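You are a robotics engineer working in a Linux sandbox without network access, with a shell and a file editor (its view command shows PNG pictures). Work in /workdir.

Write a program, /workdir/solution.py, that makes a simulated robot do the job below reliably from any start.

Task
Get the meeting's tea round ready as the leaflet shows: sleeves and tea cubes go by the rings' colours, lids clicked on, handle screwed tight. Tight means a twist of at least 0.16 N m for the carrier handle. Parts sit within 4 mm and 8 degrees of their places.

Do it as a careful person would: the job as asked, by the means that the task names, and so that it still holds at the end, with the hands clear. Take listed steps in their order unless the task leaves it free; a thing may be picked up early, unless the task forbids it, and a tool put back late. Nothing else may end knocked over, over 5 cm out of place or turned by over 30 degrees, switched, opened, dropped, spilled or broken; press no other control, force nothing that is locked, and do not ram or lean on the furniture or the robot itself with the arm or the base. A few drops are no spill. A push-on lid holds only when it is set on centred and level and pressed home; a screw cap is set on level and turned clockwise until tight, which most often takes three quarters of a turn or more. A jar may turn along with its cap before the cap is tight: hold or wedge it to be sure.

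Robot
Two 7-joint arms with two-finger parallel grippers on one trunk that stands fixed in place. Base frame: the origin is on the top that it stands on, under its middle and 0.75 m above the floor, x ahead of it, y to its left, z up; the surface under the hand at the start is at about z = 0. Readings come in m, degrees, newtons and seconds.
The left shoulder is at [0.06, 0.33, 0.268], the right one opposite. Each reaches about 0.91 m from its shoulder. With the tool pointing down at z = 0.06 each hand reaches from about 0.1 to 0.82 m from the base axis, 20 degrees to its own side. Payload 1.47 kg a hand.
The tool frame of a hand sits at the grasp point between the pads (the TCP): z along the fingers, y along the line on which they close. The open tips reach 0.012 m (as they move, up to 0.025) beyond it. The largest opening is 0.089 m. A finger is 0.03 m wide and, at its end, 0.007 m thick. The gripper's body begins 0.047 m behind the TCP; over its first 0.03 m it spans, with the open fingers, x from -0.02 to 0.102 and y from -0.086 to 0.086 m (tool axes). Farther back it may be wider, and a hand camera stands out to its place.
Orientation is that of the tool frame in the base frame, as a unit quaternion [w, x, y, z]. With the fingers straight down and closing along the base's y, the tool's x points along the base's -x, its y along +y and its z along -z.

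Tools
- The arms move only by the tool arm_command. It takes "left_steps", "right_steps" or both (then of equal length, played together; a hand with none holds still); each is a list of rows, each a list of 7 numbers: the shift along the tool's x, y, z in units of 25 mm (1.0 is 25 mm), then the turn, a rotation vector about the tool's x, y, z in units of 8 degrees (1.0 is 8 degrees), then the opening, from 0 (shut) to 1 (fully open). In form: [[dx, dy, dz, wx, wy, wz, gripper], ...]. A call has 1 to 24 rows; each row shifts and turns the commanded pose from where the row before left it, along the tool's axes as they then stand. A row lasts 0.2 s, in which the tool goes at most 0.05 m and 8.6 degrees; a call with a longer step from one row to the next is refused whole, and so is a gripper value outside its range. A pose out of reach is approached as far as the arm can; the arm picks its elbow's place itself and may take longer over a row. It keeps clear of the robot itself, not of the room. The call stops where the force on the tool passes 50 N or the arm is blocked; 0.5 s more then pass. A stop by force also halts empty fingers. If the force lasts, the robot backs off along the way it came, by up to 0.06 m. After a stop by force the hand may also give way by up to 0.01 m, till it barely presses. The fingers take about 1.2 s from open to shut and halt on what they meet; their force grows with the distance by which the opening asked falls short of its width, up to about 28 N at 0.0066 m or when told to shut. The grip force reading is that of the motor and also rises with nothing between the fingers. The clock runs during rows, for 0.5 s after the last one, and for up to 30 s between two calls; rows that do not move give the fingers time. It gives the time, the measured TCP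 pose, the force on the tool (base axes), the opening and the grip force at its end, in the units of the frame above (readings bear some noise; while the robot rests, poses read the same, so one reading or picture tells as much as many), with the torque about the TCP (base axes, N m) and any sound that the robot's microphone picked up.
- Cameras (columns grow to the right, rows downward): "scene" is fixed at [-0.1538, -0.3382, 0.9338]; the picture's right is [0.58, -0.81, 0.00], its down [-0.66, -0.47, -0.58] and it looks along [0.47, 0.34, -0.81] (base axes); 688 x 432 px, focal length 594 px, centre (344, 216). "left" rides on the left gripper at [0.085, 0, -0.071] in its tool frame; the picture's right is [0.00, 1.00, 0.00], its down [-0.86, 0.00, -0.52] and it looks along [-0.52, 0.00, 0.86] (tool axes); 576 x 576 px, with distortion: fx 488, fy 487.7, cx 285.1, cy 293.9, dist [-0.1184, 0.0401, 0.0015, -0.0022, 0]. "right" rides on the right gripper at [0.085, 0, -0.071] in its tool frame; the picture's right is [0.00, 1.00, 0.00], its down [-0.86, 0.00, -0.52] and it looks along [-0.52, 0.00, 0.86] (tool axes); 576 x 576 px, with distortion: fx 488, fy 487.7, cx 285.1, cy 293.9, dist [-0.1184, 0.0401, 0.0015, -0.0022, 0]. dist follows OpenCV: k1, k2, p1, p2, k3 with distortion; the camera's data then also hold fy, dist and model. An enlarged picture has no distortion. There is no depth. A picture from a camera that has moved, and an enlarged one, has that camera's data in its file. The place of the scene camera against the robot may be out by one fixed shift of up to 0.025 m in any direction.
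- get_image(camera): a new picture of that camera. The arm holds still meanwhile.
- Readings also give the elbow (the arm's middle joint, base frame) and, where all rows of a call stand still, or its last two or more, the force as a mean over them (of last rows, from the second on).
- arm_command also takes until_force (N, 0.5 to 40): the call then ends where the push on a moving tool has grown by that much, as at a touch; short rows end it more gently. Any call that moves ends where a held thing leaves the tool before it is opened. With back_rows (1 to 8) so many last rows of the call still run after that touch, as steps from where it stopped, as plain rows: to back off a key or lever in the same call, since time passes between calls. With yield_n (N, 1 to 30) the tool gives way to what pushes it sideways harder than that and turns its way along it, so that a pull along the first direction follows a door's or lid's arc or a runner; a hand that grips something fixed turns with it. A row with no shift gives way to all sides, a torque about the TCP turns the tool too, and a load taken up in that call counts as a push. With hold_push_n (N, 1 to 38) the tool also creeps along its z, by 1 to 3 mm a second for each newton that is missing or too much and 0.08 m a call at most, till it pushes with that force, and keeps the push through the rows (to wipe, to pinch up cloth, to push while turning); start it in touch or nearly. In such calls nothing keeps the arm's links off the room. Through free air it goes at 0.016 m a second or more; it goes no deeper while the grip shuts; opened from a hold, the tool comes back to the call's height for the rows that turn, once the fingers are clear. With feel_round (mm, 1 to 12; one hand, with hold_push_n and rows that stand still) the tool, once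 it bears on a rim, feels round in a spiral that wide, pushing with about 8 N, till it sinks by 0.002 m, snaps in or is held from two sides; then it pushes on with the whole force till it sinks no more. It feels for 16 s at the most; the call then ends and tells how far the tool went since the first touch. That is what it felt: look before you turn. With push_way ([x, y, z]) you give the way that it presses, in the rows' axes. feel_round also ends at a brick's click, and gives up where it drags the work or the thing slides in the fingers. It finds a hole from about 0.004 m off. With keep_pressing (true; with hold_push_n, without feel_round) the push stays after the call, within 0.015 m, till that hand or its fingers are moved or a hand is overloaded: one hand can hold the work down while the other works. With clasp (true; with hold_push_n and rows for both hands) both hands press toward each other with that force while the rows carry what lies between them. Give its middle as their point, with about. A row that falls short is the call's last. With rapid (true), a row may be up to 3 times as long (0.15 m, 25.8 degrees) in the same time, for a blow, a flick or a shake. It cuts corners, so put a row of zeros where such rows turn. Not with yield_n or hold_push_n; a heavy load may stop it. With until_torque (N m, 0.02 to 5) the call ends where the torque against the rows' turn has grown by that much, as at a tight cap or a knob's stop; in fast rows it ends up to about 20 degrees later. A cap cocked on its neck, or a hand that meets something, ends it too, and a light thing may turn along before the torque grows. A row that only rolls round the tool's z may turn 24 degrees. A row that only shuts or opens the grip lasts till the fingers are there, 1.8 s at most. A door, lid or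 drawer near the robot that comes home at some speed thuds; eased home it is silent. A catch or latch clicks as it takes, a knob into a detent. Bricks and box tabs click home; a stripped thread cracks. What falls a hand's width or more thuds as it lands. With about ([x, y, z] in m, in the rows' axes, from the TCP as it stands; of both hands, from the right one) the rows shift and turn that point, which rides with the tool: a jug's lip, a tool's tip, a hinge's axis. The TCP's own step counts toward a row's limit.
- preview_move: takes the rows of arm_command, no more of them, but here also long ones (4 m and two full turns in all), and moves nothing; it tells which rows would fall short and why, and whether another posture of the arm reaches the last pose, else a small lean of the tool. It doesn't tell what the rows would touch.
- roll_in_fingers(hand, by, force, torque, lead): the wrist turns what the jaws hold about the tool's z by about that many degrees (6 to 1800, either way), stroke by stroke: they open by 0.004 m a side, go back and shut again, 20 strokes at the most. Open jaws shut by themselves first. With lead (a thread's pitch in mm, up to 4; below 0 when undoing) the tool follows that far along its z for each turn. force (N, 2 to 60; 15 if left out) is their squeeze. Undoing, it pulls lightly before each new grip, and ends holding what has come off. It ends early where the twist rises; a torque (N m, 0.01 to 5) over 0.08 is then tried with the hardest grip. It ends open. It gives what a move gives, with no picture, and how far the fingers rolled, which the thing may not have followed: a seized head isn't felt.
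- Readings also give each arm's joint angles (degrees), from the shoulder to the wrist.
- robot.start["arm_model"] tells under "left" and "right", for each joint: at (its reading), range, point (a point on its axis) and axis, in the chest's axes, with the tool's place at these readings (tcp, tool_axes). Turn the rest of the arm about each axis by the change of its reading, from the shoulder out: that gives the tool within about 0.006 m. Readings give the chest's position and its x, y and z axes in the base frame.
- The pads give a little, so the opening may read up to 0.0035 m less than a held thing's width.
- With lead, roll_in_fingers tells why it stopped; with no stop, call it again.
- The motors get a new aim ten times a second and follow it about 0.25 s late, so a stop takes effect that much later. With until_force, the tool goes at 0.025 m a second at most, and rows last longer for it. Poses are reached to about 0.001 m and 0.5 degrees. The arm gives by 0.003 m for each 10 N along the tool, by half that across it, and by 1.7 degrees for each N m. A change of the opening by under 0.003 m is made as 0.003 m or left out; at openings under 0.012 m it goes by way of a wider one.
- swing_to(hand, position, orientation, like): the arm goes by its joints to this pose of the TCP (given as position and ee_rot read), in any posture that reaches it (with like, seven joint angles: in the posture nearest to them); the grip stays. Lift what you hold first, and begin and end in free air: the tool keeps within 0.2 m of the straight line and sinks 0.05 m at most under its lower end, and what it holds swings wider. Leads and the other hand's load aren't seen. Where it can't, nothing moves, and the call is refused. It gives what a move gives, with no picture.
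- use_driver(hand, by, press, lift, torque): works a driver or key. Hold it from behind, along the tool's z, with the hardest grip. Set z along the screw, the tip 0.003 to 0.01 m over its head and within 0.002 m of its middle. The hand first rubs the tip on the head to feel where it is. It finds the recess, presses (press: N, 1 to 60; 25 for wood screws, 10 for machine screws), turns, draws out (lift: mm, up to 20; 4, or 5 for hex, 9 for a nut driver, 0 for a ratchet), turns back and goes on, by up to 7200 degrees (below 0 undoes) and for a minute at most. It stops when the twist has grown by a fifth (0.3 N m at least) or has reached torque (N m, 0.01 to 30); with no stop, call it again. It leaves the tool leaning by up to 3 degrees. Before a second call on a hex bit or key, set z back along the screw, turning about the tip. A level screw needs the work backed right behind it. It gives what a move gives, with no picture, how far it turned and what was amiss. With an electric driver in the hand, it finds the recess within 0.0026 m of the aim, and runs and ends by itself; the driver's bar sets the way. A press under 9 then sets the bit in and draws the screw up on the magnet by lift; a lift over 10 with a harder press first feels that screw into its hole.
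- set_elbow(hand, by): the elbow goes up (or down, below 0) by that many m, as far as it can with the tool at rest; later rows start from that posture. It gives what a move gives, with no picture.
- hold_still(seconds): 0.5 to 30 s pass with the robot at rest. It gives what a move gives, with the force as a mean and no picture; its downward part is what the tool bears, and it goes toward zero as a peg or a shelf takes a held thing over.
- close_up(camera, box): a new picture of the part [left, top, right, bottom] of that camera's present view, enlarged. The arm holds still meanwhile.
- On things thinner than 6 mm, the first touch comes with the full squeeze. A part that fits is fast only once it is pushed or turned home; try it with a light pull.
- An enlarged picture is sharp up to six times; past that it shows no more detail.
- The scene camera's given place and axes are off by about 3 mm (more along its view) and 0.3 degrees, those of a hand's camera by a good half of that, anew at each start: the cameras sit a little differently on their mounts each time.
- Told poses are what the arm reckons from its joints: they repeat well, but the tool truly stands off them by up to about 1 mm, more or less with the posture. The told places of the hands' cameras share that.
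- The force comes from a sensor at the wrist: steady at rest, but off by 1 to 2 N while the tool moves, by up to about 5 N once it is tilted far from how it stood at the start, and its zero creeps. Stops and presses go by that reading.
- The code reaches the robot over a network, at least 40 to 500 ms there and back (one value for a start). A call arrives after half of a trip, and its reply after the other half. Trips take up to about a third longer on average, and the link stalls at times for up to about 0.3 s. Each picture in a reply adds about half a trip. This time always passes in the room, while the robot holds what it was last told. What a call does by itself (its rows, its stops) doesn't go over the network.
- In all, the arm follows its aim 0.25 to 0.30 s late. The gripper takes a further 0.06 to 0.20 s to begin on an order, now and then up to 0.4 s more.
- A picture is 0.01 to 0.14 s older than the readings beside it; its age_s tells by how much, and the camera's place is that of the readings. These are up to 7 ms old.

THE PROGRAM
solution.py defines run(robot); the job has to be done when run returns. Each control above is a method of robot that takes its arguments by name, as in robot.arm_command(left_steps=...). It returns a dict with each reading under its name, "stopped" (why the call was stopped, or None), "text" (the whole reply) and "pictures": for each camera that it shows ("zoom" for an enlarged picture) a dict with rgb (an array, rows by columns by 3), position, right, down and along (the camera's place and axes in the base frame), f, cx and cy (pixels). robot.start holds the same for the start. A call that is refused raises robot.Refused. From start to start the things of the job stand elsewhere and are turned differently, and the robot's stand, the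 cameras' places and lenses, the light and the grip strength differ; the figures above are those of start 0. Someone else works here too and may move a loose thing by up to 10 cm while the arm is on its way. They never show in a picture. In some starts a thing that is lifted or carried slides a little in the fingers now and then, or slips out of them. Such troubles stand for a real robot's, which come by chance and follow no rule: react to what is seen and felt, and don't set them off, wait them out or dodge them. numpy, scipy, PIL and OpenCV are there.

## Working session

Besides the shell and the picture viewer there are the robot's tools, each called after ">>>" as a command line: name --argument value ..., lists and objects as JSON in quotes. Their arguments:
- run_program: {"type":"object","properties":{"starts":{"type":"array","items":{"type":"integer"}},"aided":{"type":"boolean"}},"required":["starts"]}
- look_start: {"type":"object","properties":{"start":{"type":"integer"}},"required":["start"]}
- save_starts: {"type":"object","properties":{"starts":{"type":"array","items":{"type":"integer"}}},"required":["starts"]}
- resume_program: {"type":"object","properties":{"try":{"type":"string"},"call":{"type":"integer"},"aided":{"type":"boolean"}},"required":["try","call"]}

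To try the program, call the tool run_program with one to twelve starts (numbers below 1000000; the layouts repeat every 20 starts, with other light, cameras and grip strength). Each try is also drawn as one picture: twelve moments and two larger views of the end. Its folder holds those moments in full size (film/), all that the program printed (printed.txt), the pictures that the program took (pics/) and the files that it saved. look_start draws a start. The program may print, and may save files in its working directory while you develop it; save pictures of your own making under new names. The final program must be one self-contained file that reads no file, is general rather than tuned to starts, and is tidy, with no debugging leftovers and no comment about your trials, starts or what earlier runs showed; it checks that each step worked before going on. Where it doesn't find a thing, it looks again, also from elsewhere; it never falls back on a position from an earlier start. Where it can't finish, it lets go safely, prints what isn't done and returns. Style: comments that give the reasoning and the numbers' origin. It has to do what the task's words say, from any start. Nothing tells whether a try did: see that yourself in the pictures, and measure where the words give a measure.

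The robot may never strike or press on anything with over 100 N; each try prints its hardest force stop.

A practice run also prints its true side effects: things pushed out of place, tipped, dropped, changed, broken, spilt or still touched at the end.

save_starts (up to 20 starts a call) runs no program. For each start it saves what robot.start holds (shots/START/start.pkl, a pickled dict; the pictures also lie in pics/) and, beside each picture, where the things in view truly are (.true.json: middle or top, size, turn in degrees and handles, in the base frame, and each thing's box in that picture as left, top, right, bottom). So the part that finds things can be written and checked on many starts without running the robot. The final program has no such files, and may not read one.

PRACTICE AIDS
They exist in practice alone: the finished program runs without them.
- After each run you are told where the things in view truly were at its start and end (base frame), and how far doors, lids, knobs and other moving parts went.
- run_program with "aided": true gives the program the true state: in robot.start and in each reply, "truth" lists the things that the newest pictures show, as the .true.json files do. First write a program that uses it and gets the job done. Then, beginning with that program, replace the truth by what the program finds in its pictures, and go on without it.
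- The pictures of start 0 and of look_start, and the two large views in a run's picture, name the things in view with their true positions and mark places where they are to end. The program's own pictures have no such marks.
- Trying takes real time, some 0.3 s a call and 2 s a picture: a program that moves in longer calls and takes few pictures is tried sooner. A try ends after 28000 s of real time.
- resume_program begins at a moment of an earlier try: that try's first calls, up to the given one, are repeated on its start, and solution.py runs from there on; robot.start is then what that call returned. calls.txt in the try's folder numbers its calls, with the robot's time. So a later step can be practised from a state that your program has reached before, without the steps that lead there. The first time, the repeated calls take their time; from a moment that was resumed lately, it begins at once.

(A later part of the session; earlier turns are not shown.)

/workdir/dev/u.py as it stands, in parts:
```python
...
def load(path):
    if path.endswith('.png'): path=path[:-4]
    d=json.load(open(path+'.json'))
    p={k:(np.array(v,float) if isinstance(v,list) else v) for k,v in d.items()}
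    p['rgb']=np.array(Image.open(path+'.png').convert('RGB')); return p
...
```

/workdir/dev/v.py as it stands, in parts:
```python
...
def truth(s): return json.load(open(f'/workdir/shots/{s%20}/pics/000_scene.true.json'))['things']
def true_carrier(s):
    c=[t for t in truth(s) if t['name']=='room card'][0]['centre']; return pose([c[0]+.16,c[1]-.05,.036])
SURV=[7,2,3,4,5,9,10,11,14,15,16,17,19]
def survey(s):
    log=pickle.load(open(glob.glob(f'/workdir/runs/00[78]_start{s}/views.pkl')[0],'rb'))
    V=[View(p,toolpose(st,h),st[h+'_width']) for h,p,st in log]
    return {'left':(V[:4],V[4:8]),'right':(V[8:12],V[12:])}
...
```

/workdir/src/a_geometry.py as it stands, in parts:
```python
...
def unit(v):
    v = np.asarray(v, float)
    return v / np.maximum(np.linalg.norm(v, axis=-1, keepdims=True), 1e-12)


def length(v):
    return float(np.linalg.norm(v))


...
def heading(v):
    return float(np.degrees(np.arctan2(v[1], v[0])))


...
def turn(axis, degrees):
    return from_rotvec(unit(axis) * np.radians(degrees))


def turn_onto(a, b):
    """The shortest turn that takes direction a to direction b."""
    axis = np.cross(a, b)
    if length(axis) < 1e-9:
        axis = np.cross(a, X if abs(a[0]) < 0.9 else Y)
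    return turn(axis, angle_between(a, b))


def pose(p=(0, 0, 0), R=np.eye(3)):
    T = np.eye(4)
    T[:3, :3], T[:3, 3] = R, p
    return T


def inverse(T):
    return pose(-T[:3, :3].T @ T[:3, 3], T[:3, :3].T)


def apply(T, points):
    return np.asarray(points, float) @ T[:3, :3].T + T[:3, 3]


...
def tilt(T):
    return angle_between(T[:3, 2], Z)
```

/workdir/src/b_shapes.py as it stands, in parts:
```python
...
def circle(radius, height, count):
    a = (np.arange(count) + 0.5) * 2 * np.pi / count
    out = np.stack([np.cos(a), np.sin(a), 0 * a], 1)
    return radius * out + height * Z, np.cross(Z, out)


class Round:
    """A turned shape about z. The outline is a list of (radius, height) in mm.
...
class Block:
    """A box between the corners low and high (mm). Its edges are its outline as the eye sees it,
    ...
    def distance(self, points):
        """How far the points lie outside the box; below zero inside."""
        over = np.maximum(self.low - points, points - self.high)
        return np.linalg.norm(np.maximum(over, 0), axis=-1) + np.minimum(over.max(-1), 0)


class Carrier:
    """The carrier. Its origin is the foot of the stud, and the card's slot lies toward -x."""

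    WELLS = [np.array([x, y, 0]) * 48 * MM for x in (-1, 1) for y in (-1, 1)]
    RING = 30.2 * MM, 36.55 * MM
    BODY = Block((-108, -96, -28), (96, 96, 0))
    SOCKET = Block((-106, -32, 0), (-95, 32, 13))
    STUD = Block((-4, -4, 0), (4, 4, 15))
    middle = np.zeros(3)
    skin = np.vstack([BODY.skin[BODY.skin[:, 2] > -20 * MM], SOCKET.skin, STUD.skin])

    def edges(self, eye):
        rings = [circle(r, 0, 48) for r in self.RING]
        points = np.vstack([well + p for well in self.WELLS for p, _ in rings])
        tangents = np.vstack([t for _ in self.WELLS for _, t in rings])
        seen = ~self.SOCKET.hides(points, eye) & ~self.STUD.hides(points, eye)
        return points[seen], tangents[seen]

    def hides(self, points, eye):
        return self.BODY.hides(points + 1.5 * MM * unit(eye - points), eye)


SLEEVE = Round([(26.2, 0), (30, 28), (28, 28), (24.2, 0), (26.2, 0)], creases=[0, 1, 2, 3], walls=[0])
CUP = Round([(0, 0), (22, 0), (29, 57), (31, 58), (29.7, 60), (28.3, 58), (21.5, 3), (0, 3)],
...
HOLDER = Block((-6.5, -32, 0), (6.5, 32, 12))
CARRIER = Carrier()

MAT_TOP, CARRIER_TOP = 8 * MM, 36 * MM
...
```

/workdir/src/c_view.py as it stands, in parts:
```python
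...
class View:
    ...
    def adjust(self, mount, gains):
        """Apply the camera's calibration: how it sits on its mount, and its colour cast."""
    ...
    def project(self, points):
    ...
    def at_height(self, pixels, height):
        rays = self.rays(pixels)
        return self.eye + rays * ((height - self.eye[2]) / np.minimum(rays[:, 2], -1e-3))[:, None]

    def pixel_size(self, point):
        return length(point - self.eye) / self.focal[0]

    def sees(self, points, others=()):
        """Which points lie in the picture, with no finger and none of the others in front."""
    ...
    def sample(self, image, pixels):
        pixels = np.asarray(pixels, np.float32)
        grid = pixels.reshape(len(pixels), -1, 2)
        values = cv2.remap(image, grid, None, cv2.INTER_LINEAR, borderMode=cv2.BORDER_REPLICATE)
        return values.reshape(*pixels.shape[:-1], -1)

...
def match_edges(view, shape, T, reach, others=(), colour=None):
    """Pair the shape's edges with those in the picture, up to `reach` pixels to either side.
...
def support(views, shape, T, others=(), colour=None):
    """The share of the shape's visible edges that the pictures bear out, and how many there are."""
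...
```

```bash
cd /workdir; python3 - <<'E'
import re
s=open('src/b_shapes.py').read()
a=s.index('SLEEVE = Round'); b=s.index('CARRIER = Carrier()')
s=s[:a]+'''SLEEVE = Round([(26.6, 0), (30, 28), (27.9, 28), (24.5, 0), (26.6, 0)], creases=[0, 1, 2, 3], walls=[0])
CUP = Round([(0, 0), (22.1, 0), (29.1, 57), (31, 58), (29.7, 60), (28.3, 58), (21.5, 3), (0, 3)],
            creases=[1], walls=[1], bead=(29.7, 58.6, 1.3))
LID = Round([(0, 0), (32.5, 0), (32.5, 5.6), (31.2, 7), (26.9, 7), (24.5, 17), (21.9, 17), (21.2, 14.3), (0, 14.3)],
            creases=[1, 2, 5, 6, 7], walls=[4])
HANDLE = Round([(0, 0), (14, 0), (14, 16), (9, 16), (9, 92), (16, 100), (16, 122), (12, 127), (0, 127)],
               creases=[1, 2, 4, 7], walls=[1, 3, 4, 5, 6])
CUBE = Block((-12, -12, -12), (12, 12, 12))
CARD = Block((-2, -28, 0), (2, 28, 46))
HOLDER = Block((-6.5, -32, 0), (6.5, 32, 10))
'''+s[b:]
s=s.replace('SOCKET = Block((-106, -32, 0), (-95, 32, 13))','SOCKET = Block((-106, -32, 0), (-94, 32, 12))\n    SLOT = np.array([-100, 0, 12]) * MM').replace('(4, 4, 15)','(4, 4, 16.5)')
open('src/b_shapes.py','w').write(s)
E
cat > src/d_find.py <<'E'
# ------------------------------------------------------------------------------- finding things

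# Hue (from, to) and saturation (from, to), once the carrier's face has been made grey. The table
# has the yellow things' hue but only 0.35 of saturation.
COLOURS = {"red": (-20, 11, 0.42, 1), "green": (90, 165, 0.2, 1), "blue": (200, 240, 0.36, 1),
           "yellow": (35, 60, 0.56, 1), "orange": (13, 28, 0.64, 1), "wood": (14, 33, 0.36, 0.68)}
RING_COLOURS = ("green", "blue", "red", "yellow")
SHAPES = {"sleeve": SLEEVE, "cup": CUP, "cube": CUBE, "lid": LID, "card": CARD, "handle": HANDLE}


class Thing:
    def __init__(self, kind, colour, T):
        self.kind, self.colour, self.T = kind, colour, T
        self.shape = SHAPES[kind]
        self.placed = False     # it sits at its place in the carrier
        self.lost = False       # it is no longer where it was last seen

    @property
    def name(self):
        return f"{self.colour} {self.kind}" if self.colour in RING_COLOURS else self.kind

    @property
    def middle(self):
        return apply(self.T, self.shape.middle)

    @property
    def tint(self):
        """Printed things are fitted by their colour's outline."""
        return self.colour if self.kind in ("cube", "card") else None


def is_colour(rgb, colour):
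    hsv = cv2.cvtColor(np.float32(rgb).reshape(1, -1, 3), cv2.COLOR_RGB2HSV)[0]
    low, high, pale, full = COLOURS[colour]
    match = ((hsv[:, 0] - low) % 360 <= high - low) & (hsv[:, 1] >= pale) & (hsv[:, 1] <= full) & (hsv[:, 2] > 14)
    return match.reshape(np.shape(rgb)[:-1])


def colours_at(view, points, others=()):
    seen = view.sees(points, others)
    return view.sample(view.rgb, view.project(points))[seen, 0] if False else \
        view.sample(view.rgb, view.project(points))[seen]


def edge_planes(view):
    """For every edge pixel: its ray, and the normal of the plane through the eye and that edge."""
    if "edges" not in view.layers:
        dx, dy = (cv2.Sobel(view.tone, cv2.CV_32F, *d, scale=1 / 8) for d in ((1, 0), (0, 1)))
        scale = 100 / CLEAR_EDGE
        rows, columns = np.nonzero(cv2.Canny(np.int16(dx * scale), np.int16(dy * scale), 70, 130, L2gradient=True))
        xx, xy, yy = (cv2.GaussianBlur((a * b).sum(2), (0, 0), 1.5)[rows, columns]
                      for a, b in ((dx, dx), (dx, dy), (dy, dy)))
        across = 0.5 * np.arctan2(2 * xy, xx - yy)
        pixels = np.stack([columns, rows], 1).astype(float)
        rays = view.rays(pixels)
        planes = unit(np.cross(rays, view.rays(pixels + np.stack([-np.sin(across), np.cos(across)], 1))))
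        view.layers["edges"] = pixels, rays, planes
    return view.layers["edges"]


def leaning(*angles):
    """Directions that lean from upright by these angles, about 10 degrees apart."""
    return [turn(Z, a) @ turn(Y, lean) @ Z for lean in angles
            for a in np.linspace(0, 360, max(1, int(36 * np.sin(np.radians(lean)))), endpoint=False)]


def find_circles(view, radius, height, normals, colour=None, count=12):
    """Centres and normals of circles of this radius whose centre lies at this height.

    Each edge pixel votes for the two centres from which such a circle would touch it.
    """
    pixels, rays, planes = edge_planes(view)
    keep = rays[:, 2] < -0.3
    if colour is not None:
        near = cv2.dilate(np.uint8(is_colour(view.rgb, colour)), np.ones((5, 5), np.uint8))
        keep &= near[pixels[:, 1].astype(int), pixels[:, 0].astype(int)] > 0
    rays, planes = rays[keep], planes[keep]
    cell, size = 2 * MM, 500
    corner = view.eye[:2] - cell * size / 2
    layers = []
    for normal in normals:
        out = np.cross(unit(np.cross(normal, planes)), normal) * radius
        votes = np.zeros(size * size)
        for side in (-1, 1):
            reach = (height + side * out[:, 2] - view.eye[2]) / rays[:, 2]
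            i, j = np.floor((view.eye[:2] + reach[:, None] * rays[:, :2] - side * out[:, :2] - corner) / cell).T
            inside = (i >= 0) & (i < size) & (j >= 0) & (j < size)
            votes += np.bincount((i * size + j)[inside].astype(int), reach[inside], size * size)
        layers.append(cv2.GaussianBlur(np.float32(votes).reshape(size, size), (0, 0), 0.8))
    best = np.max(layers, 0) / (view.focal[0] * 2 * np.pi * radius)
    peaks = np.argwhere((best == cv2.dilate(best, np.ones((11, 11), np.uint8))) & (best > 0.025))
    peaks = sorted(peaks, key=lambda p: -best[tuple(p)])[:count]
    return [(np.r_[corner + (p + 0.5) * cell, height], normals[int(np.argmax([v[tuple(p)] for v in layers]))])
            for p in peaks]


def find_blobs(view, colour, height, smallest, largest):
    """Middles of the patches of a colour whose area (mm2) fits, taken to lie at this height."""
    mask = cv2.morphologyEx(np.uint8(is_colour(view.rgb, colour)), cv2.MORPH_OPEN, np.ones((2, 2), np.uint8))
    # Closing by 8 mm joins the halves of a face that its label parts.
    bridge = int(8 * MM * view.focal[0] / max(view.eye[2] - height, 0.08)) | 1
    mask = cv2.morphologyEx(mask, cv2.MORPH_CLOSE, cv2.getStructuringElement(cv2.MORPH_ELLIPSE, (bridge, bridge)))
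    found = []
    for contour in cv2.findContours(mask, cv2.RETR_EXTERNAL, cv2.CHAIN_APPROX_SIMPLE)[0]:
        moments = cv2.moments(cv2.convexHull(contour))
        if moments["m00"] > 20:
            middle = view.at_height([moments["m10"] / moments["m00"], moments["m01"] / moments["m00"]], height)[0]
            if smallest < moments["m00"] * (view.pixel_size(middle) / MM) ** 2 < largest:
                found.append(middle)
    return found


def find_carrier(view):
    """The carrier's pose from its four rings; its slot is the darkest of the four sides."""
    rings = [c for c, _ in find_circles(view, CARRIER.RING[1], CARRIER_TOP, [Z])]
    pitch = length(CARRIER.WELLS[0] - CARRIER.WELLS[1])
    best, found = 0.6, None
    for a, b in itertools.permutations(rings, 2):
        if abs(length(a - b) - pitch) < 5 * MM:
            R = turn(Z, heading(b - a))
            T = fit([view], CARRIER, pose((a + b) / 2 + R @ Y * pitch / 2, R), 5 * MM)
            share, count = support([view], CARRIER, T)
            if share > best and count > 300:
                best, found = share, T
    if found is None:
        return None

    def brightness(T):
        seen = colours_at(view, apply(T, CARRIER.SLOT + np.linspace(-0.02, 0.02, 9)[:, None] * Y))
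        return seen.mean() if len(seen) else np.inf

    return min((pose([*found[:2, 3], CARRIER_TOP], turn(Z, heading(found[:3, 0]) + a)) for a in (0, 90, 180, 270)),
               key=brightness)


def white_balance(views, carrier):
    """Gains that make the carrier's face grey."""
    face = apply(carrier, circle(22 * MM, 0, 16)[0])
    grey = np.median(np.vstack([view.sample(view.raw, view.project(face)) for view in views]), 0)
    return grey.mean() / grey


def ring_colour(views, carrier, well):
    ring = apply(carrier, well + circle(np.mean(CARRIER.RING), 0, 24)[0])
    seen = np.vstack([colours_at(view, ring) for view in views])
    return max(RING_COLOURS, key=lambda colour: is_colour(seen, colour).sum())


def guesses(view, kind, colour):
    """Places in the picture where such a thing may lie, each as a list of poses to try."""
    def hung(shape_height, circles):
        return [[pose(centre - shape_height * normal, turn_onto(Z, normal))] for centre, normal in circles]

    if kind == "sleeve":
        return hung(28 * MM, find_circles(view, 29 * MM, 35 * MM, leaning(0, 10), colour, 4))
    if kind == "cup":
        return hung(58.6 * MM, find_circles(view, 29.7 * MM, 64 * MM, leaning(0, 10, 20)))
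    if kind == "lid":
        return hung(5 * MM, find_circles(view, 32.5 * MM, 12 * MM, leaning(0, 10), count=16))
    if kind == "cube":
        return [[pose(middle, turn_onto(Z, up) @ turn(Z, a)) for up in [Z] + leaning(22)[::3] for a in (0, 30, 60)]
                for middle in find_blobs(view, colour, 18 * MM, 250, 1700)]
    if kind == "card":
        return [[pose(middle - 28 * MM * Z, turn(Z, a)) for a in range(0, 180, 15)]
                for middle in find_blobs(view, colour, 36 * MM, 100, 3500)]
    knob = 111 * MM
    lying = [[pose(middle - knob * (turn(Z, a) @ X), turn(Z, a) @ turn(Y, 90)) for a in range(0, 360, 6)]
             for middle in find_blobs(view, "wood", 21 * MM, 400, 2000)]
    return lying + [[pose(middle - knob * Z)] for middle in find_blobs(view, "wood", MAT_TOP + knob, 400, 2000)]


def looks_right(view, thing, T, others):
    """Whether the colours at the pose T are those of the thing. None where it isn't in sight."""
    def ring(radius, height):
        return colours_at(view, apply(T, circle(radius * MM, height * MM, 32)[0]), others)

    if thing.kind == "sleeve":
        rim = ring(29, 28)
        return is_colour(rim, thing.colour).mean() > 0.5 if len(rim) > 6 else None
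    if thing.kind in ("cup", "lid"):
        rim, beside = (ring(29.7, 59.5), ring(36, 59.5)) if thing.kind == "cup" else (ring(28, 7), ring(38, 7))
        if min(len(rim), len(beside)) < 6:
            return None
        grey = np.median(np.ptp(rim, axis=1) / (rim.max(1) + 8)) < 0.3
        # In blue light the white rim outshines both the mat and the beige table.
        brighter = np.median(rim[:, 2]) / np.median(beside[:, 2])
        return grey and (brighter > 1.1 if thing.kind == "cup" else brighter < 1.35)
    if thing.kind == "handle":
        knob = colours_at(view, apply(T, np.linspace(104, 118, 8)[:, None] * MM * Z), others)
        return is_colour(knob, "wood").mean() > 0.4 if len(knob) > 3 else None
    return True


def lowest(shape, T):
    return apply(T, shape.skin)[:, 2].min()


def judge(views, thing, T, others):
    """How well the pictures bear out the thing at the pose T, from 0 to 1."""
    share, count = support(views, thing.shape, T, others, thing.tint)
    verdicts = [v for v in (looks_right(view, thing, T, others) for view in views) if v is not None]
    if count < (25 if thing.tint else 80) or not verdicts or np.mean(verdicts) < 0.5:
        return 0.0
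    return share


def search(views, kind, colour, others, allowed):
    """All things of a kind that the pictures show at rest where `allowed` says, the surest first."""
    found = []
    for view in views:
        for poses in guesses(view, kind, colour):
            thing = Thing(kind, colour, poses[0])
            if not allowed(thing.middle) or any(length(thing.middle - t.middle) < 12 * MM for _, t in found):
                continue
            showing = [v for v in views if v.sees(thing.middle[None], others)[0]] or [view]
            if len(poses) > 20:
                poses = sorted(poses, key=lambda T: -rough_support(view, thing.shape, T))[:4]
            fits = [fit([view], thing.shape, T, 4 * MM, others, thing.tint, give=RESTING) for T in poses]
            fits = sorted(fits, key=lambda T: -judge([view], thing, T, others))[:4]
            fits = [fit(showing, thing.shape, T, 3 * MM, others, thing.tint, give=RESTING)
                    for T in fits if judge([view], thing, T, others) > 0.3]
            scored = [(judge(showing, thing, T, others), T) for T in fits
                      if -5 * MM < lowest(thing.shape, T) < MAT_TOP + 5 * MM]
            if scored:
                score, thing.T = max(scored, key=lambda s: s[0])
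                if score > 0.4:
                    found.append((score, thing))
    kept = []
    for score, thing in sorted(found, key=lambda f: -f[0]):
        if all(length(thing.middle - other.middle) > 35 * MM for other in kept):
            thing.score = score
            kept.append(thing)
    return kept


def rough_support(view, shape, T):
    """Like support, for a pose that may be a few millimetres off."""
    clear = match_edges(view, shape, T, 3 * MM / view.pixel_size(T[:3, 3]))[3]
    return clear.sum() / max(len(clear), 60)


# A thing that lies about is within a few millimetres of the height at which it was guessed.
RESTING = (20 * MM, 20 * MM, 4 * MM, 15, 15, 30)


E
sed -i 's/    return view.sample(view.rgb, view.project(points))\[seen, 0\] if False else \\/    return view.sample(view.rgb, view.project(points))[seen]/; /^        view.sample(view.rgb, view.project(points))\[seen\]$/d' src/d_find.py
cat > dev/d1.py <<'E'
from v import *
M=pickle.load(open('/workdir/dev/mounts.pkl','rb'))
NAME={'sleeve':'sleeve','cup':'small tea cup','cube':'cube','lid':'lid','card':'card','handle':'handle'}
def world(s):
    S=survey(s); C=find_carrier(S['left'][0][3]); err=np.round((C-true_carrier(s))[:3,3]*1000),round(heading(C[:3,0]),1)
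    vs=[]
    for h in S:
        g=white_balance(S[h][1],C)
        for v in S[h][0]+S[h][1]: v.adjust(M[s,h],g)
        vs+=S[h][0]
    C=true_carrier(s)
    def allowed(p):
        l=apply(inverse(C),p); return p[0]>0.03 and l[0]<0.22 and not (l[0]>0.14 and abs(l[1])<0.2) and CARRIER.BODY.distance(l*[1,1,0])>0.005
    others=[(CARRIER,C)]; things=[]
    for kind,colour,n in [('cup',None,4)]+[('sleeve',c,1) for c in RING_COLOURS]+[('handle',None,1),('card','orange',1)]+[('cube',c,1) for c in RING_COLOURS]+[('lid',None,4)]:
        f=search(vs,kind,colour,others,allowed)
        for i,t in enumerate(f): t.extra=i>=n
        things+=f; others+=[(t.shape,t.T) for t in f[:n]]
        if len(f)<n: print('   MISSING',kind,colour,len(f))
    return vs,things,err,[ring_colour(S['left'][1],C,w)[0] for w in CARRIER.WELLS]
if __name__=='__main__':
  for s in map(int,sys.argv[1:]) if sys.argv[1:] else SURV:
    t0=time.time(); vs,things,err,rc=world(s); o=[]
    for t in things:
        c=[(length(np.array(u['centre'])-t.middle),u) for u in truth(s) if NAME[t.kind] in u['name'] and (t.colour not in RING_COLOURS or t.colour in u['name'])]
        d,u=min(c,key=lambda a:a[0]) if c else (9,None)
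        ti=tilt(t.T) if t.kind!='cube' else np.degrees(np.arccos(np.abs(t.T[2,:3]).max()))
        bad=t.extra or d>0.0025 or t.score<0.6 or abs(ti-u['tilt']%90)>4
        if bad: o.append(f"{'X' if t.extra else ''}{t.name} {t.score:.2f} "+(f"d{d*1000:.1f} t{ti:.0f}/{u['tilt']}" if d<.02 else f"@{np.round(t.middle*1000).astype(int).tolist()} t{ti:.0f}"))
    print(s,'%.0fs'%(time.time()-t0),*err,''.join(rc),'|',' | '.join(o),flush=True)
E
python3 dev/d1.py
```

```text
7 34s [1. 0. 0.] 0.0 byrg | handle 0.87 @[225, -5, 70] t0 | Xhandle 0.66 @[654, 446, 22] t94 | Xhandle 0.48 @[269, 87, 19] t94 | Xhandle 0.45 @[212, 130, 20] t87 | card 0.85 d2.8 t4/0 | blue cube 0.95 @[552, 670, 18] t32 | Xblue cube 0.90 @[383, 679, 18] t23 | Xblue cube 0.82 @[445, 669, 18] t36 | Xblue cube 0.68 @[509, 669, 18] t34 | Xblue cube 0.62 d0.9 t3/0 | yellow cube 0.71 d2.4 t17/0 | lid 0.84 @[347, -328, 15] t1 | Xlid 0.62 @[182, -122, 18] t6 | Xlid 0.51 @[194, 346, 16] t9 | Xlid 0.50 @[460, 302, 13] t15 | Xlid 0.49 @[442, -103, 16] t8 | Xlid 0.48 @[255, -309, 14] t17 | Xlid 0.47 @[445, 217, 10] t9 | Xlid 0.47 @[220, -208, 16] t19 | Xlid 0.46 @[353, -573, 16] t23 | Xlid 0.46 @[359, 227, 11] t13 | Xlid 0.46 @[370, -181, 14] t7 | Xlid 0.43 @[261, -159, 17] t17
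2 31s [-0. -2.  0.] 0.0 byrg | cup 0.71 d9.3 t18/0 | handle 0.87 @[184, -28, 19] t93 | Xhandle 0.46 @[158, -42, 76] t1 | Xhandle 0.41 @[98, -64, 22] t97 | Xhandle 0.41 @[156, -7, 70] t2 | yellow cube 0.74 d2.1 t14/0 | lid 0.85 d3.4 t5/11 | lid 0.80 d2.6 t6/12 | lid 0.80 @[340, -194, 15] t7 | Xlid 0.54 @[457, 213, 9] t5 | Xlid 0.52 @[220, 363, 14] t8 | Xlid 0.49 @[354, -334, 16] t20 | Xlid 0.47 @[156, -52, 13] t8 | Xlid 0.45 @[354, 201, 13] t10 | Xlid 0.45 @[473, 365, 15] t10 | Xlid 0.41 @[442, -105, 15] t6
3 38s [-2. -2.  0.] -0.2 byrg | cup 0.66 d8.0 t11/0 | handle 0.85 @[210, -35, 19] t96 | Xhandle 0.42 @[260, 19, 18] t93 | card 0.77 d2.7 t7/0 | Xcard 0.41 @[164, -49, 30] t8 | yellow cube 0.70 d3.1 t19/0 | lid 0.86 @[317, -358, 14] t7 | lid 0.79 d1.8 t7/14 | lid 0.78 d4.9 t9/0 | Xlid 0.51 @[369, 285, 16] t5 | Xlid 0.49 @[189, 230, 18] t20 | Xlid 0.48 @[311, -158, 13] t7 | Xlid 0.46 @[345, 172, 13] t12 | Xlid 0.45 @[456, 152, 14] t18 | Xlid 0.40 @[420, -147, 13] t15
4 36s [-2. -2.  0.] -0.3 byrg | handle 0.86 @[198, -27, 11] t90 | Xhandle 0.71 @[689, 314, 19] t87 | Xhandle 0.55 @[170, -22, 66] t1 | Xhandle 0.55 @[183, -126, 73] t3 | Xhandle 0.49 @[205, 90, 18] t91 | Xhandle 0.46 @[177, -62, 75] t3 | card 0.72 d5.4 t2/0 | blue cube 0.54 d3.5 t17/25 | red cube 0.60 d1.7 t22/28 | lid 0.93 d6.2 t6/0 | lid 0.86 d6.1 t10/0 | lid 0.85 d2.0 t8/0 | lid 0.73 @[315, -411, 11] t7 | Xlid 0.49 @[364, -173, 14] t1 | Xlid 0.48 @[454, 163, 11] t3 | Xlid 0.46 @[444, -267, 13] t12 | Xlid 0.44 @[351, 153, 15] t8 | Xlid 0.41 @[440, -149, 18] t12
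5 36s [1. 1. 0.] 0.2 byrg | handle 0.95 @[201, -34, 19] t84 | Xhandle 0.44 @[222, 48, 24] t96 | card 0.77 d2.9 t9/0 | red cube 0.63 d2.1 t15/0 | yellow cube 0.92 d1.2 t6/0 | lid 0.94 @[344, -298, 16] t1 | lid 0.79 d4.4 t3/0 | Xlid 0.55 @[455, 213, 11] t5 | Xlid 0.49 @[353, 212, 11] t6 | Xlid 0.45 @[361, 276, 18] t19 | Xlid 0.43 @[456, 293, 18] t13 | Xlid 0.41 @[427, -116, 13] t3
9 37s [-0. -0.  0.] 0.0 byrg | handle 0.93 @[227, -23, 22] t89 | Xhandle 0.47 @[270, 109, 20] t93 | Xhandle 0.41 @[194, 0, 69] t1 | card 0.80 d2.7 t7/0 | green cube 0.86 d0.7 t15/19 | lid 0.94 @[362, -256, 16] t1 | lid 0.85 d0.9 t7/0 | lid 0.83 d8.2 t3/11 | Xlid 0.52 @[456, 213, 11] t3 | Xlid 0.44 @[315, -148, 12] t5 | Xlid 0.43 @[365, 213, 11] t10 | Xlid 0.43 @[443, -103, 14] t5 | Xlid 0.41 @[259, -349, 15] t8
10 33s [ 2. -0.  0.] -0.2 byrg | handle 0.94 @[225, 95, 71] t0 | Xhandle 0.43 @[261, 164, 19] t89 | blue cube 0.52 d3.9 t26/0 | lid 0.96 @[357, -200, 16] t1 | lid 0.89 d1.4 t8/0 | Xlid 0.50 @[193, 440, 16] t8 | Xlid 0.50 @[353, 313, 17] t14 | Xlid 0.46 @[444, -6, 11] t2 | Xlid 0.46 @[207, -105, 16] t15 | Xlid 0.44 @[455, 301, 15] t17 | Xlid 0.43 @[346, -14, 13] t7 | Xlid 0.43 @[379, 381, 16] t14
11 45s [2. 1. 0.] -0.1 byrg | red sleeve 0.54 d6.4 t13/0 | yellow sleeve 0.88 d2.8 t0/0 | handle 0.87 @[205, -94, 18] t84 | Xhandle 0.68 @[649, 438, 20] t93 | Xhandle 0.41 @[590, 392, 70] t1 | card 0.70 d2.0 t6/0 | red cube 0.67 d2.5 t16/22 | yellow cube 0.91 d3.2 t4/0 | lid 0.93 @[358, -299, 15] t2 | lid 0.85 d3.5 t2/0 | lid 0.84 d3.1 t0/0 | lid 0.78 d2.7 t7/0 | Xlid 0.59 @[242, -73, 15] t7 | Xlid 0.53 @[289, 213, 14] t13 | Xlid 0.47 @[454, 200, 14] t7 | Xlid 0.46 @[353, 203, 13] t14 | Xlid 0.45 @[317, -108, 11] t6 | Xlid 0.44 @[257, -314, 11] t11 | Xlid 0.43 @[383, 311, 15] t8 | Xlid 0.42 @[91, 429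, 15] t12
14 32s [ 1. -1.  0.] -0.2 byrg | handle 0.68 @[191, 28, 21] t95 | card 0.68 d1.6 t7/0 | green cube 0.72 d2.9 t2/0 | red cube 0.61 d2.1 t14/19 | lid 0.83 d2.9 t9/0 | lid 0.76 @[316, -359, 12] t9 | Xlid 0.46 @[248, 242, 16] t21 | Xlid 0.45 @[224, 367, 16] t15 | Xlid 0.45 @[365, 213, 12] t4 | Xlid 0.44 @[442, 190, 10] t2 | Xlid 0.40 @[456, -114, 11] t13
15 32s [-3. -0.  0.] -0.1 byrg | cup 0.70 d10.1 t19/0 | cup 0.66 d6.8 t10/0 | handle 0.86 @[161, 52, 21] t89 | Xhandle 0.51 @[156, 118, 70] t4 | Xhandle 0.48 @[166, 101, 20] t83 | green cube 0.73 d2.6 t15/0 | yellow cube 0.88 d3.4 t1/0 | lid 0.96 d3.1 t7/0 | lid 0.89 d1.1 t8/0 | lid 0.79 d4.2 t8/0 | lid 0.78 @[281, -306, 13] t12 | Xlid 0.60 @[400, 375, 15] t1 | Xlid 0.52 @[185, -192, 15] t6 | Xlid 0.50 @[313, -76, 14] t3 | Xlid 0.48 @[299, 264, 13] t8 | Xlid 0.46 @[414, -77, 16] t6 | Xlid 0.44 @[276, 352, 19] t10 | Xlid 0.44 @[400, 248, 12] t10 | Xlid 0.44 @[422, 335, 17] t7 | Xlid 0.42 @[241, -243, 14] t8 | Xlid 0.42 @[307, -153, 15] t8 | Xlid 0.41 @[346, -155, 17] t9
   MISSING handle None 0
16 26s [ 2. -1.  0.] 0.0 byrg | card 0.78 d2.0 t7/0 | yellow cube 0.98 d0.8 t5/0 | lid 0.84 d2.4 t8/0 | lid 0.80 d7.4 t7/13 | lid 0.78 d4.0 t4/11 | lid 0.73 @[332, -456, 11] t6 | Xlid 0.64 @[184, -206, 16] t6 | Xlid 0.51 @[353, 113, 15] t19 | Xlid 0.45 @[459, 194, 16] t9 | Xlid 0.42 @[440, 117, 14] t12 | Xlid 0.40 @[426, 235, 13] t8 | Xlid 0.40 @[457, -258, 14] t5 | Xlid 0.40 @[243, 256, 17] t7
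17 33s [1. 0. 0.] 0.2 byrg | cup 0.74 d10.5 t21/0 | handle 0.90 @[176, 33, 23] t89 | Xhandle 0.51 @[159, -9, 70] t1 | Xhandle 0.50 @[203, 60, 22] t86 | Xhandle 0.44 @[111, -14, 21] t86 | green cube 0.74 d1.7 t13/90 | blue cube 0.83 d1.1 t4/0 | lid 0.88 d2.9 t10/0 | lid 0.85 @[266, -298, 16] t9 | Xlid 0.54 @[172, -247, 16] t8 | Xlid 0.52 @[280, -193, 15] t8 | Xlid 0.47 @[178, 355, 16] t24 | Xlid 0.46 @[334, -131, 14] t2 | Xlid 0.44 @[266, 199, 15] t14 | Xlid 0.43 @[355, 218, 15] t5 | Xlid 0.41 @[394, -104, 14] t2
19 36s [-1.  1.  0.] -0.1 byrg | cup 0.64 d11.3 t23/0 | handle 0.85 @[205, -51, 17] t93 | Xhandle 0.47 @[270, 111, 24] t92 | card 0.77 d2.4 t7/0 | lid 0.90 @[326, -348, 16] t0 | lid 0.77 d2.8 t6/12 | lid 0.75 d4.4 t5/0 | Xlid 0.58 @[459, -194, 16] t19 | Xlid 0.58 @[229, -254, 16] t15 | Xlid 0.50 @[327, -133, 12] t2 | Xlid 0.47 @[455, -111, 11] t12 | Xlid 0.43 @[362, 205, 14] t10 | Xlid 0.42 @[444, 208, 13] t8
```

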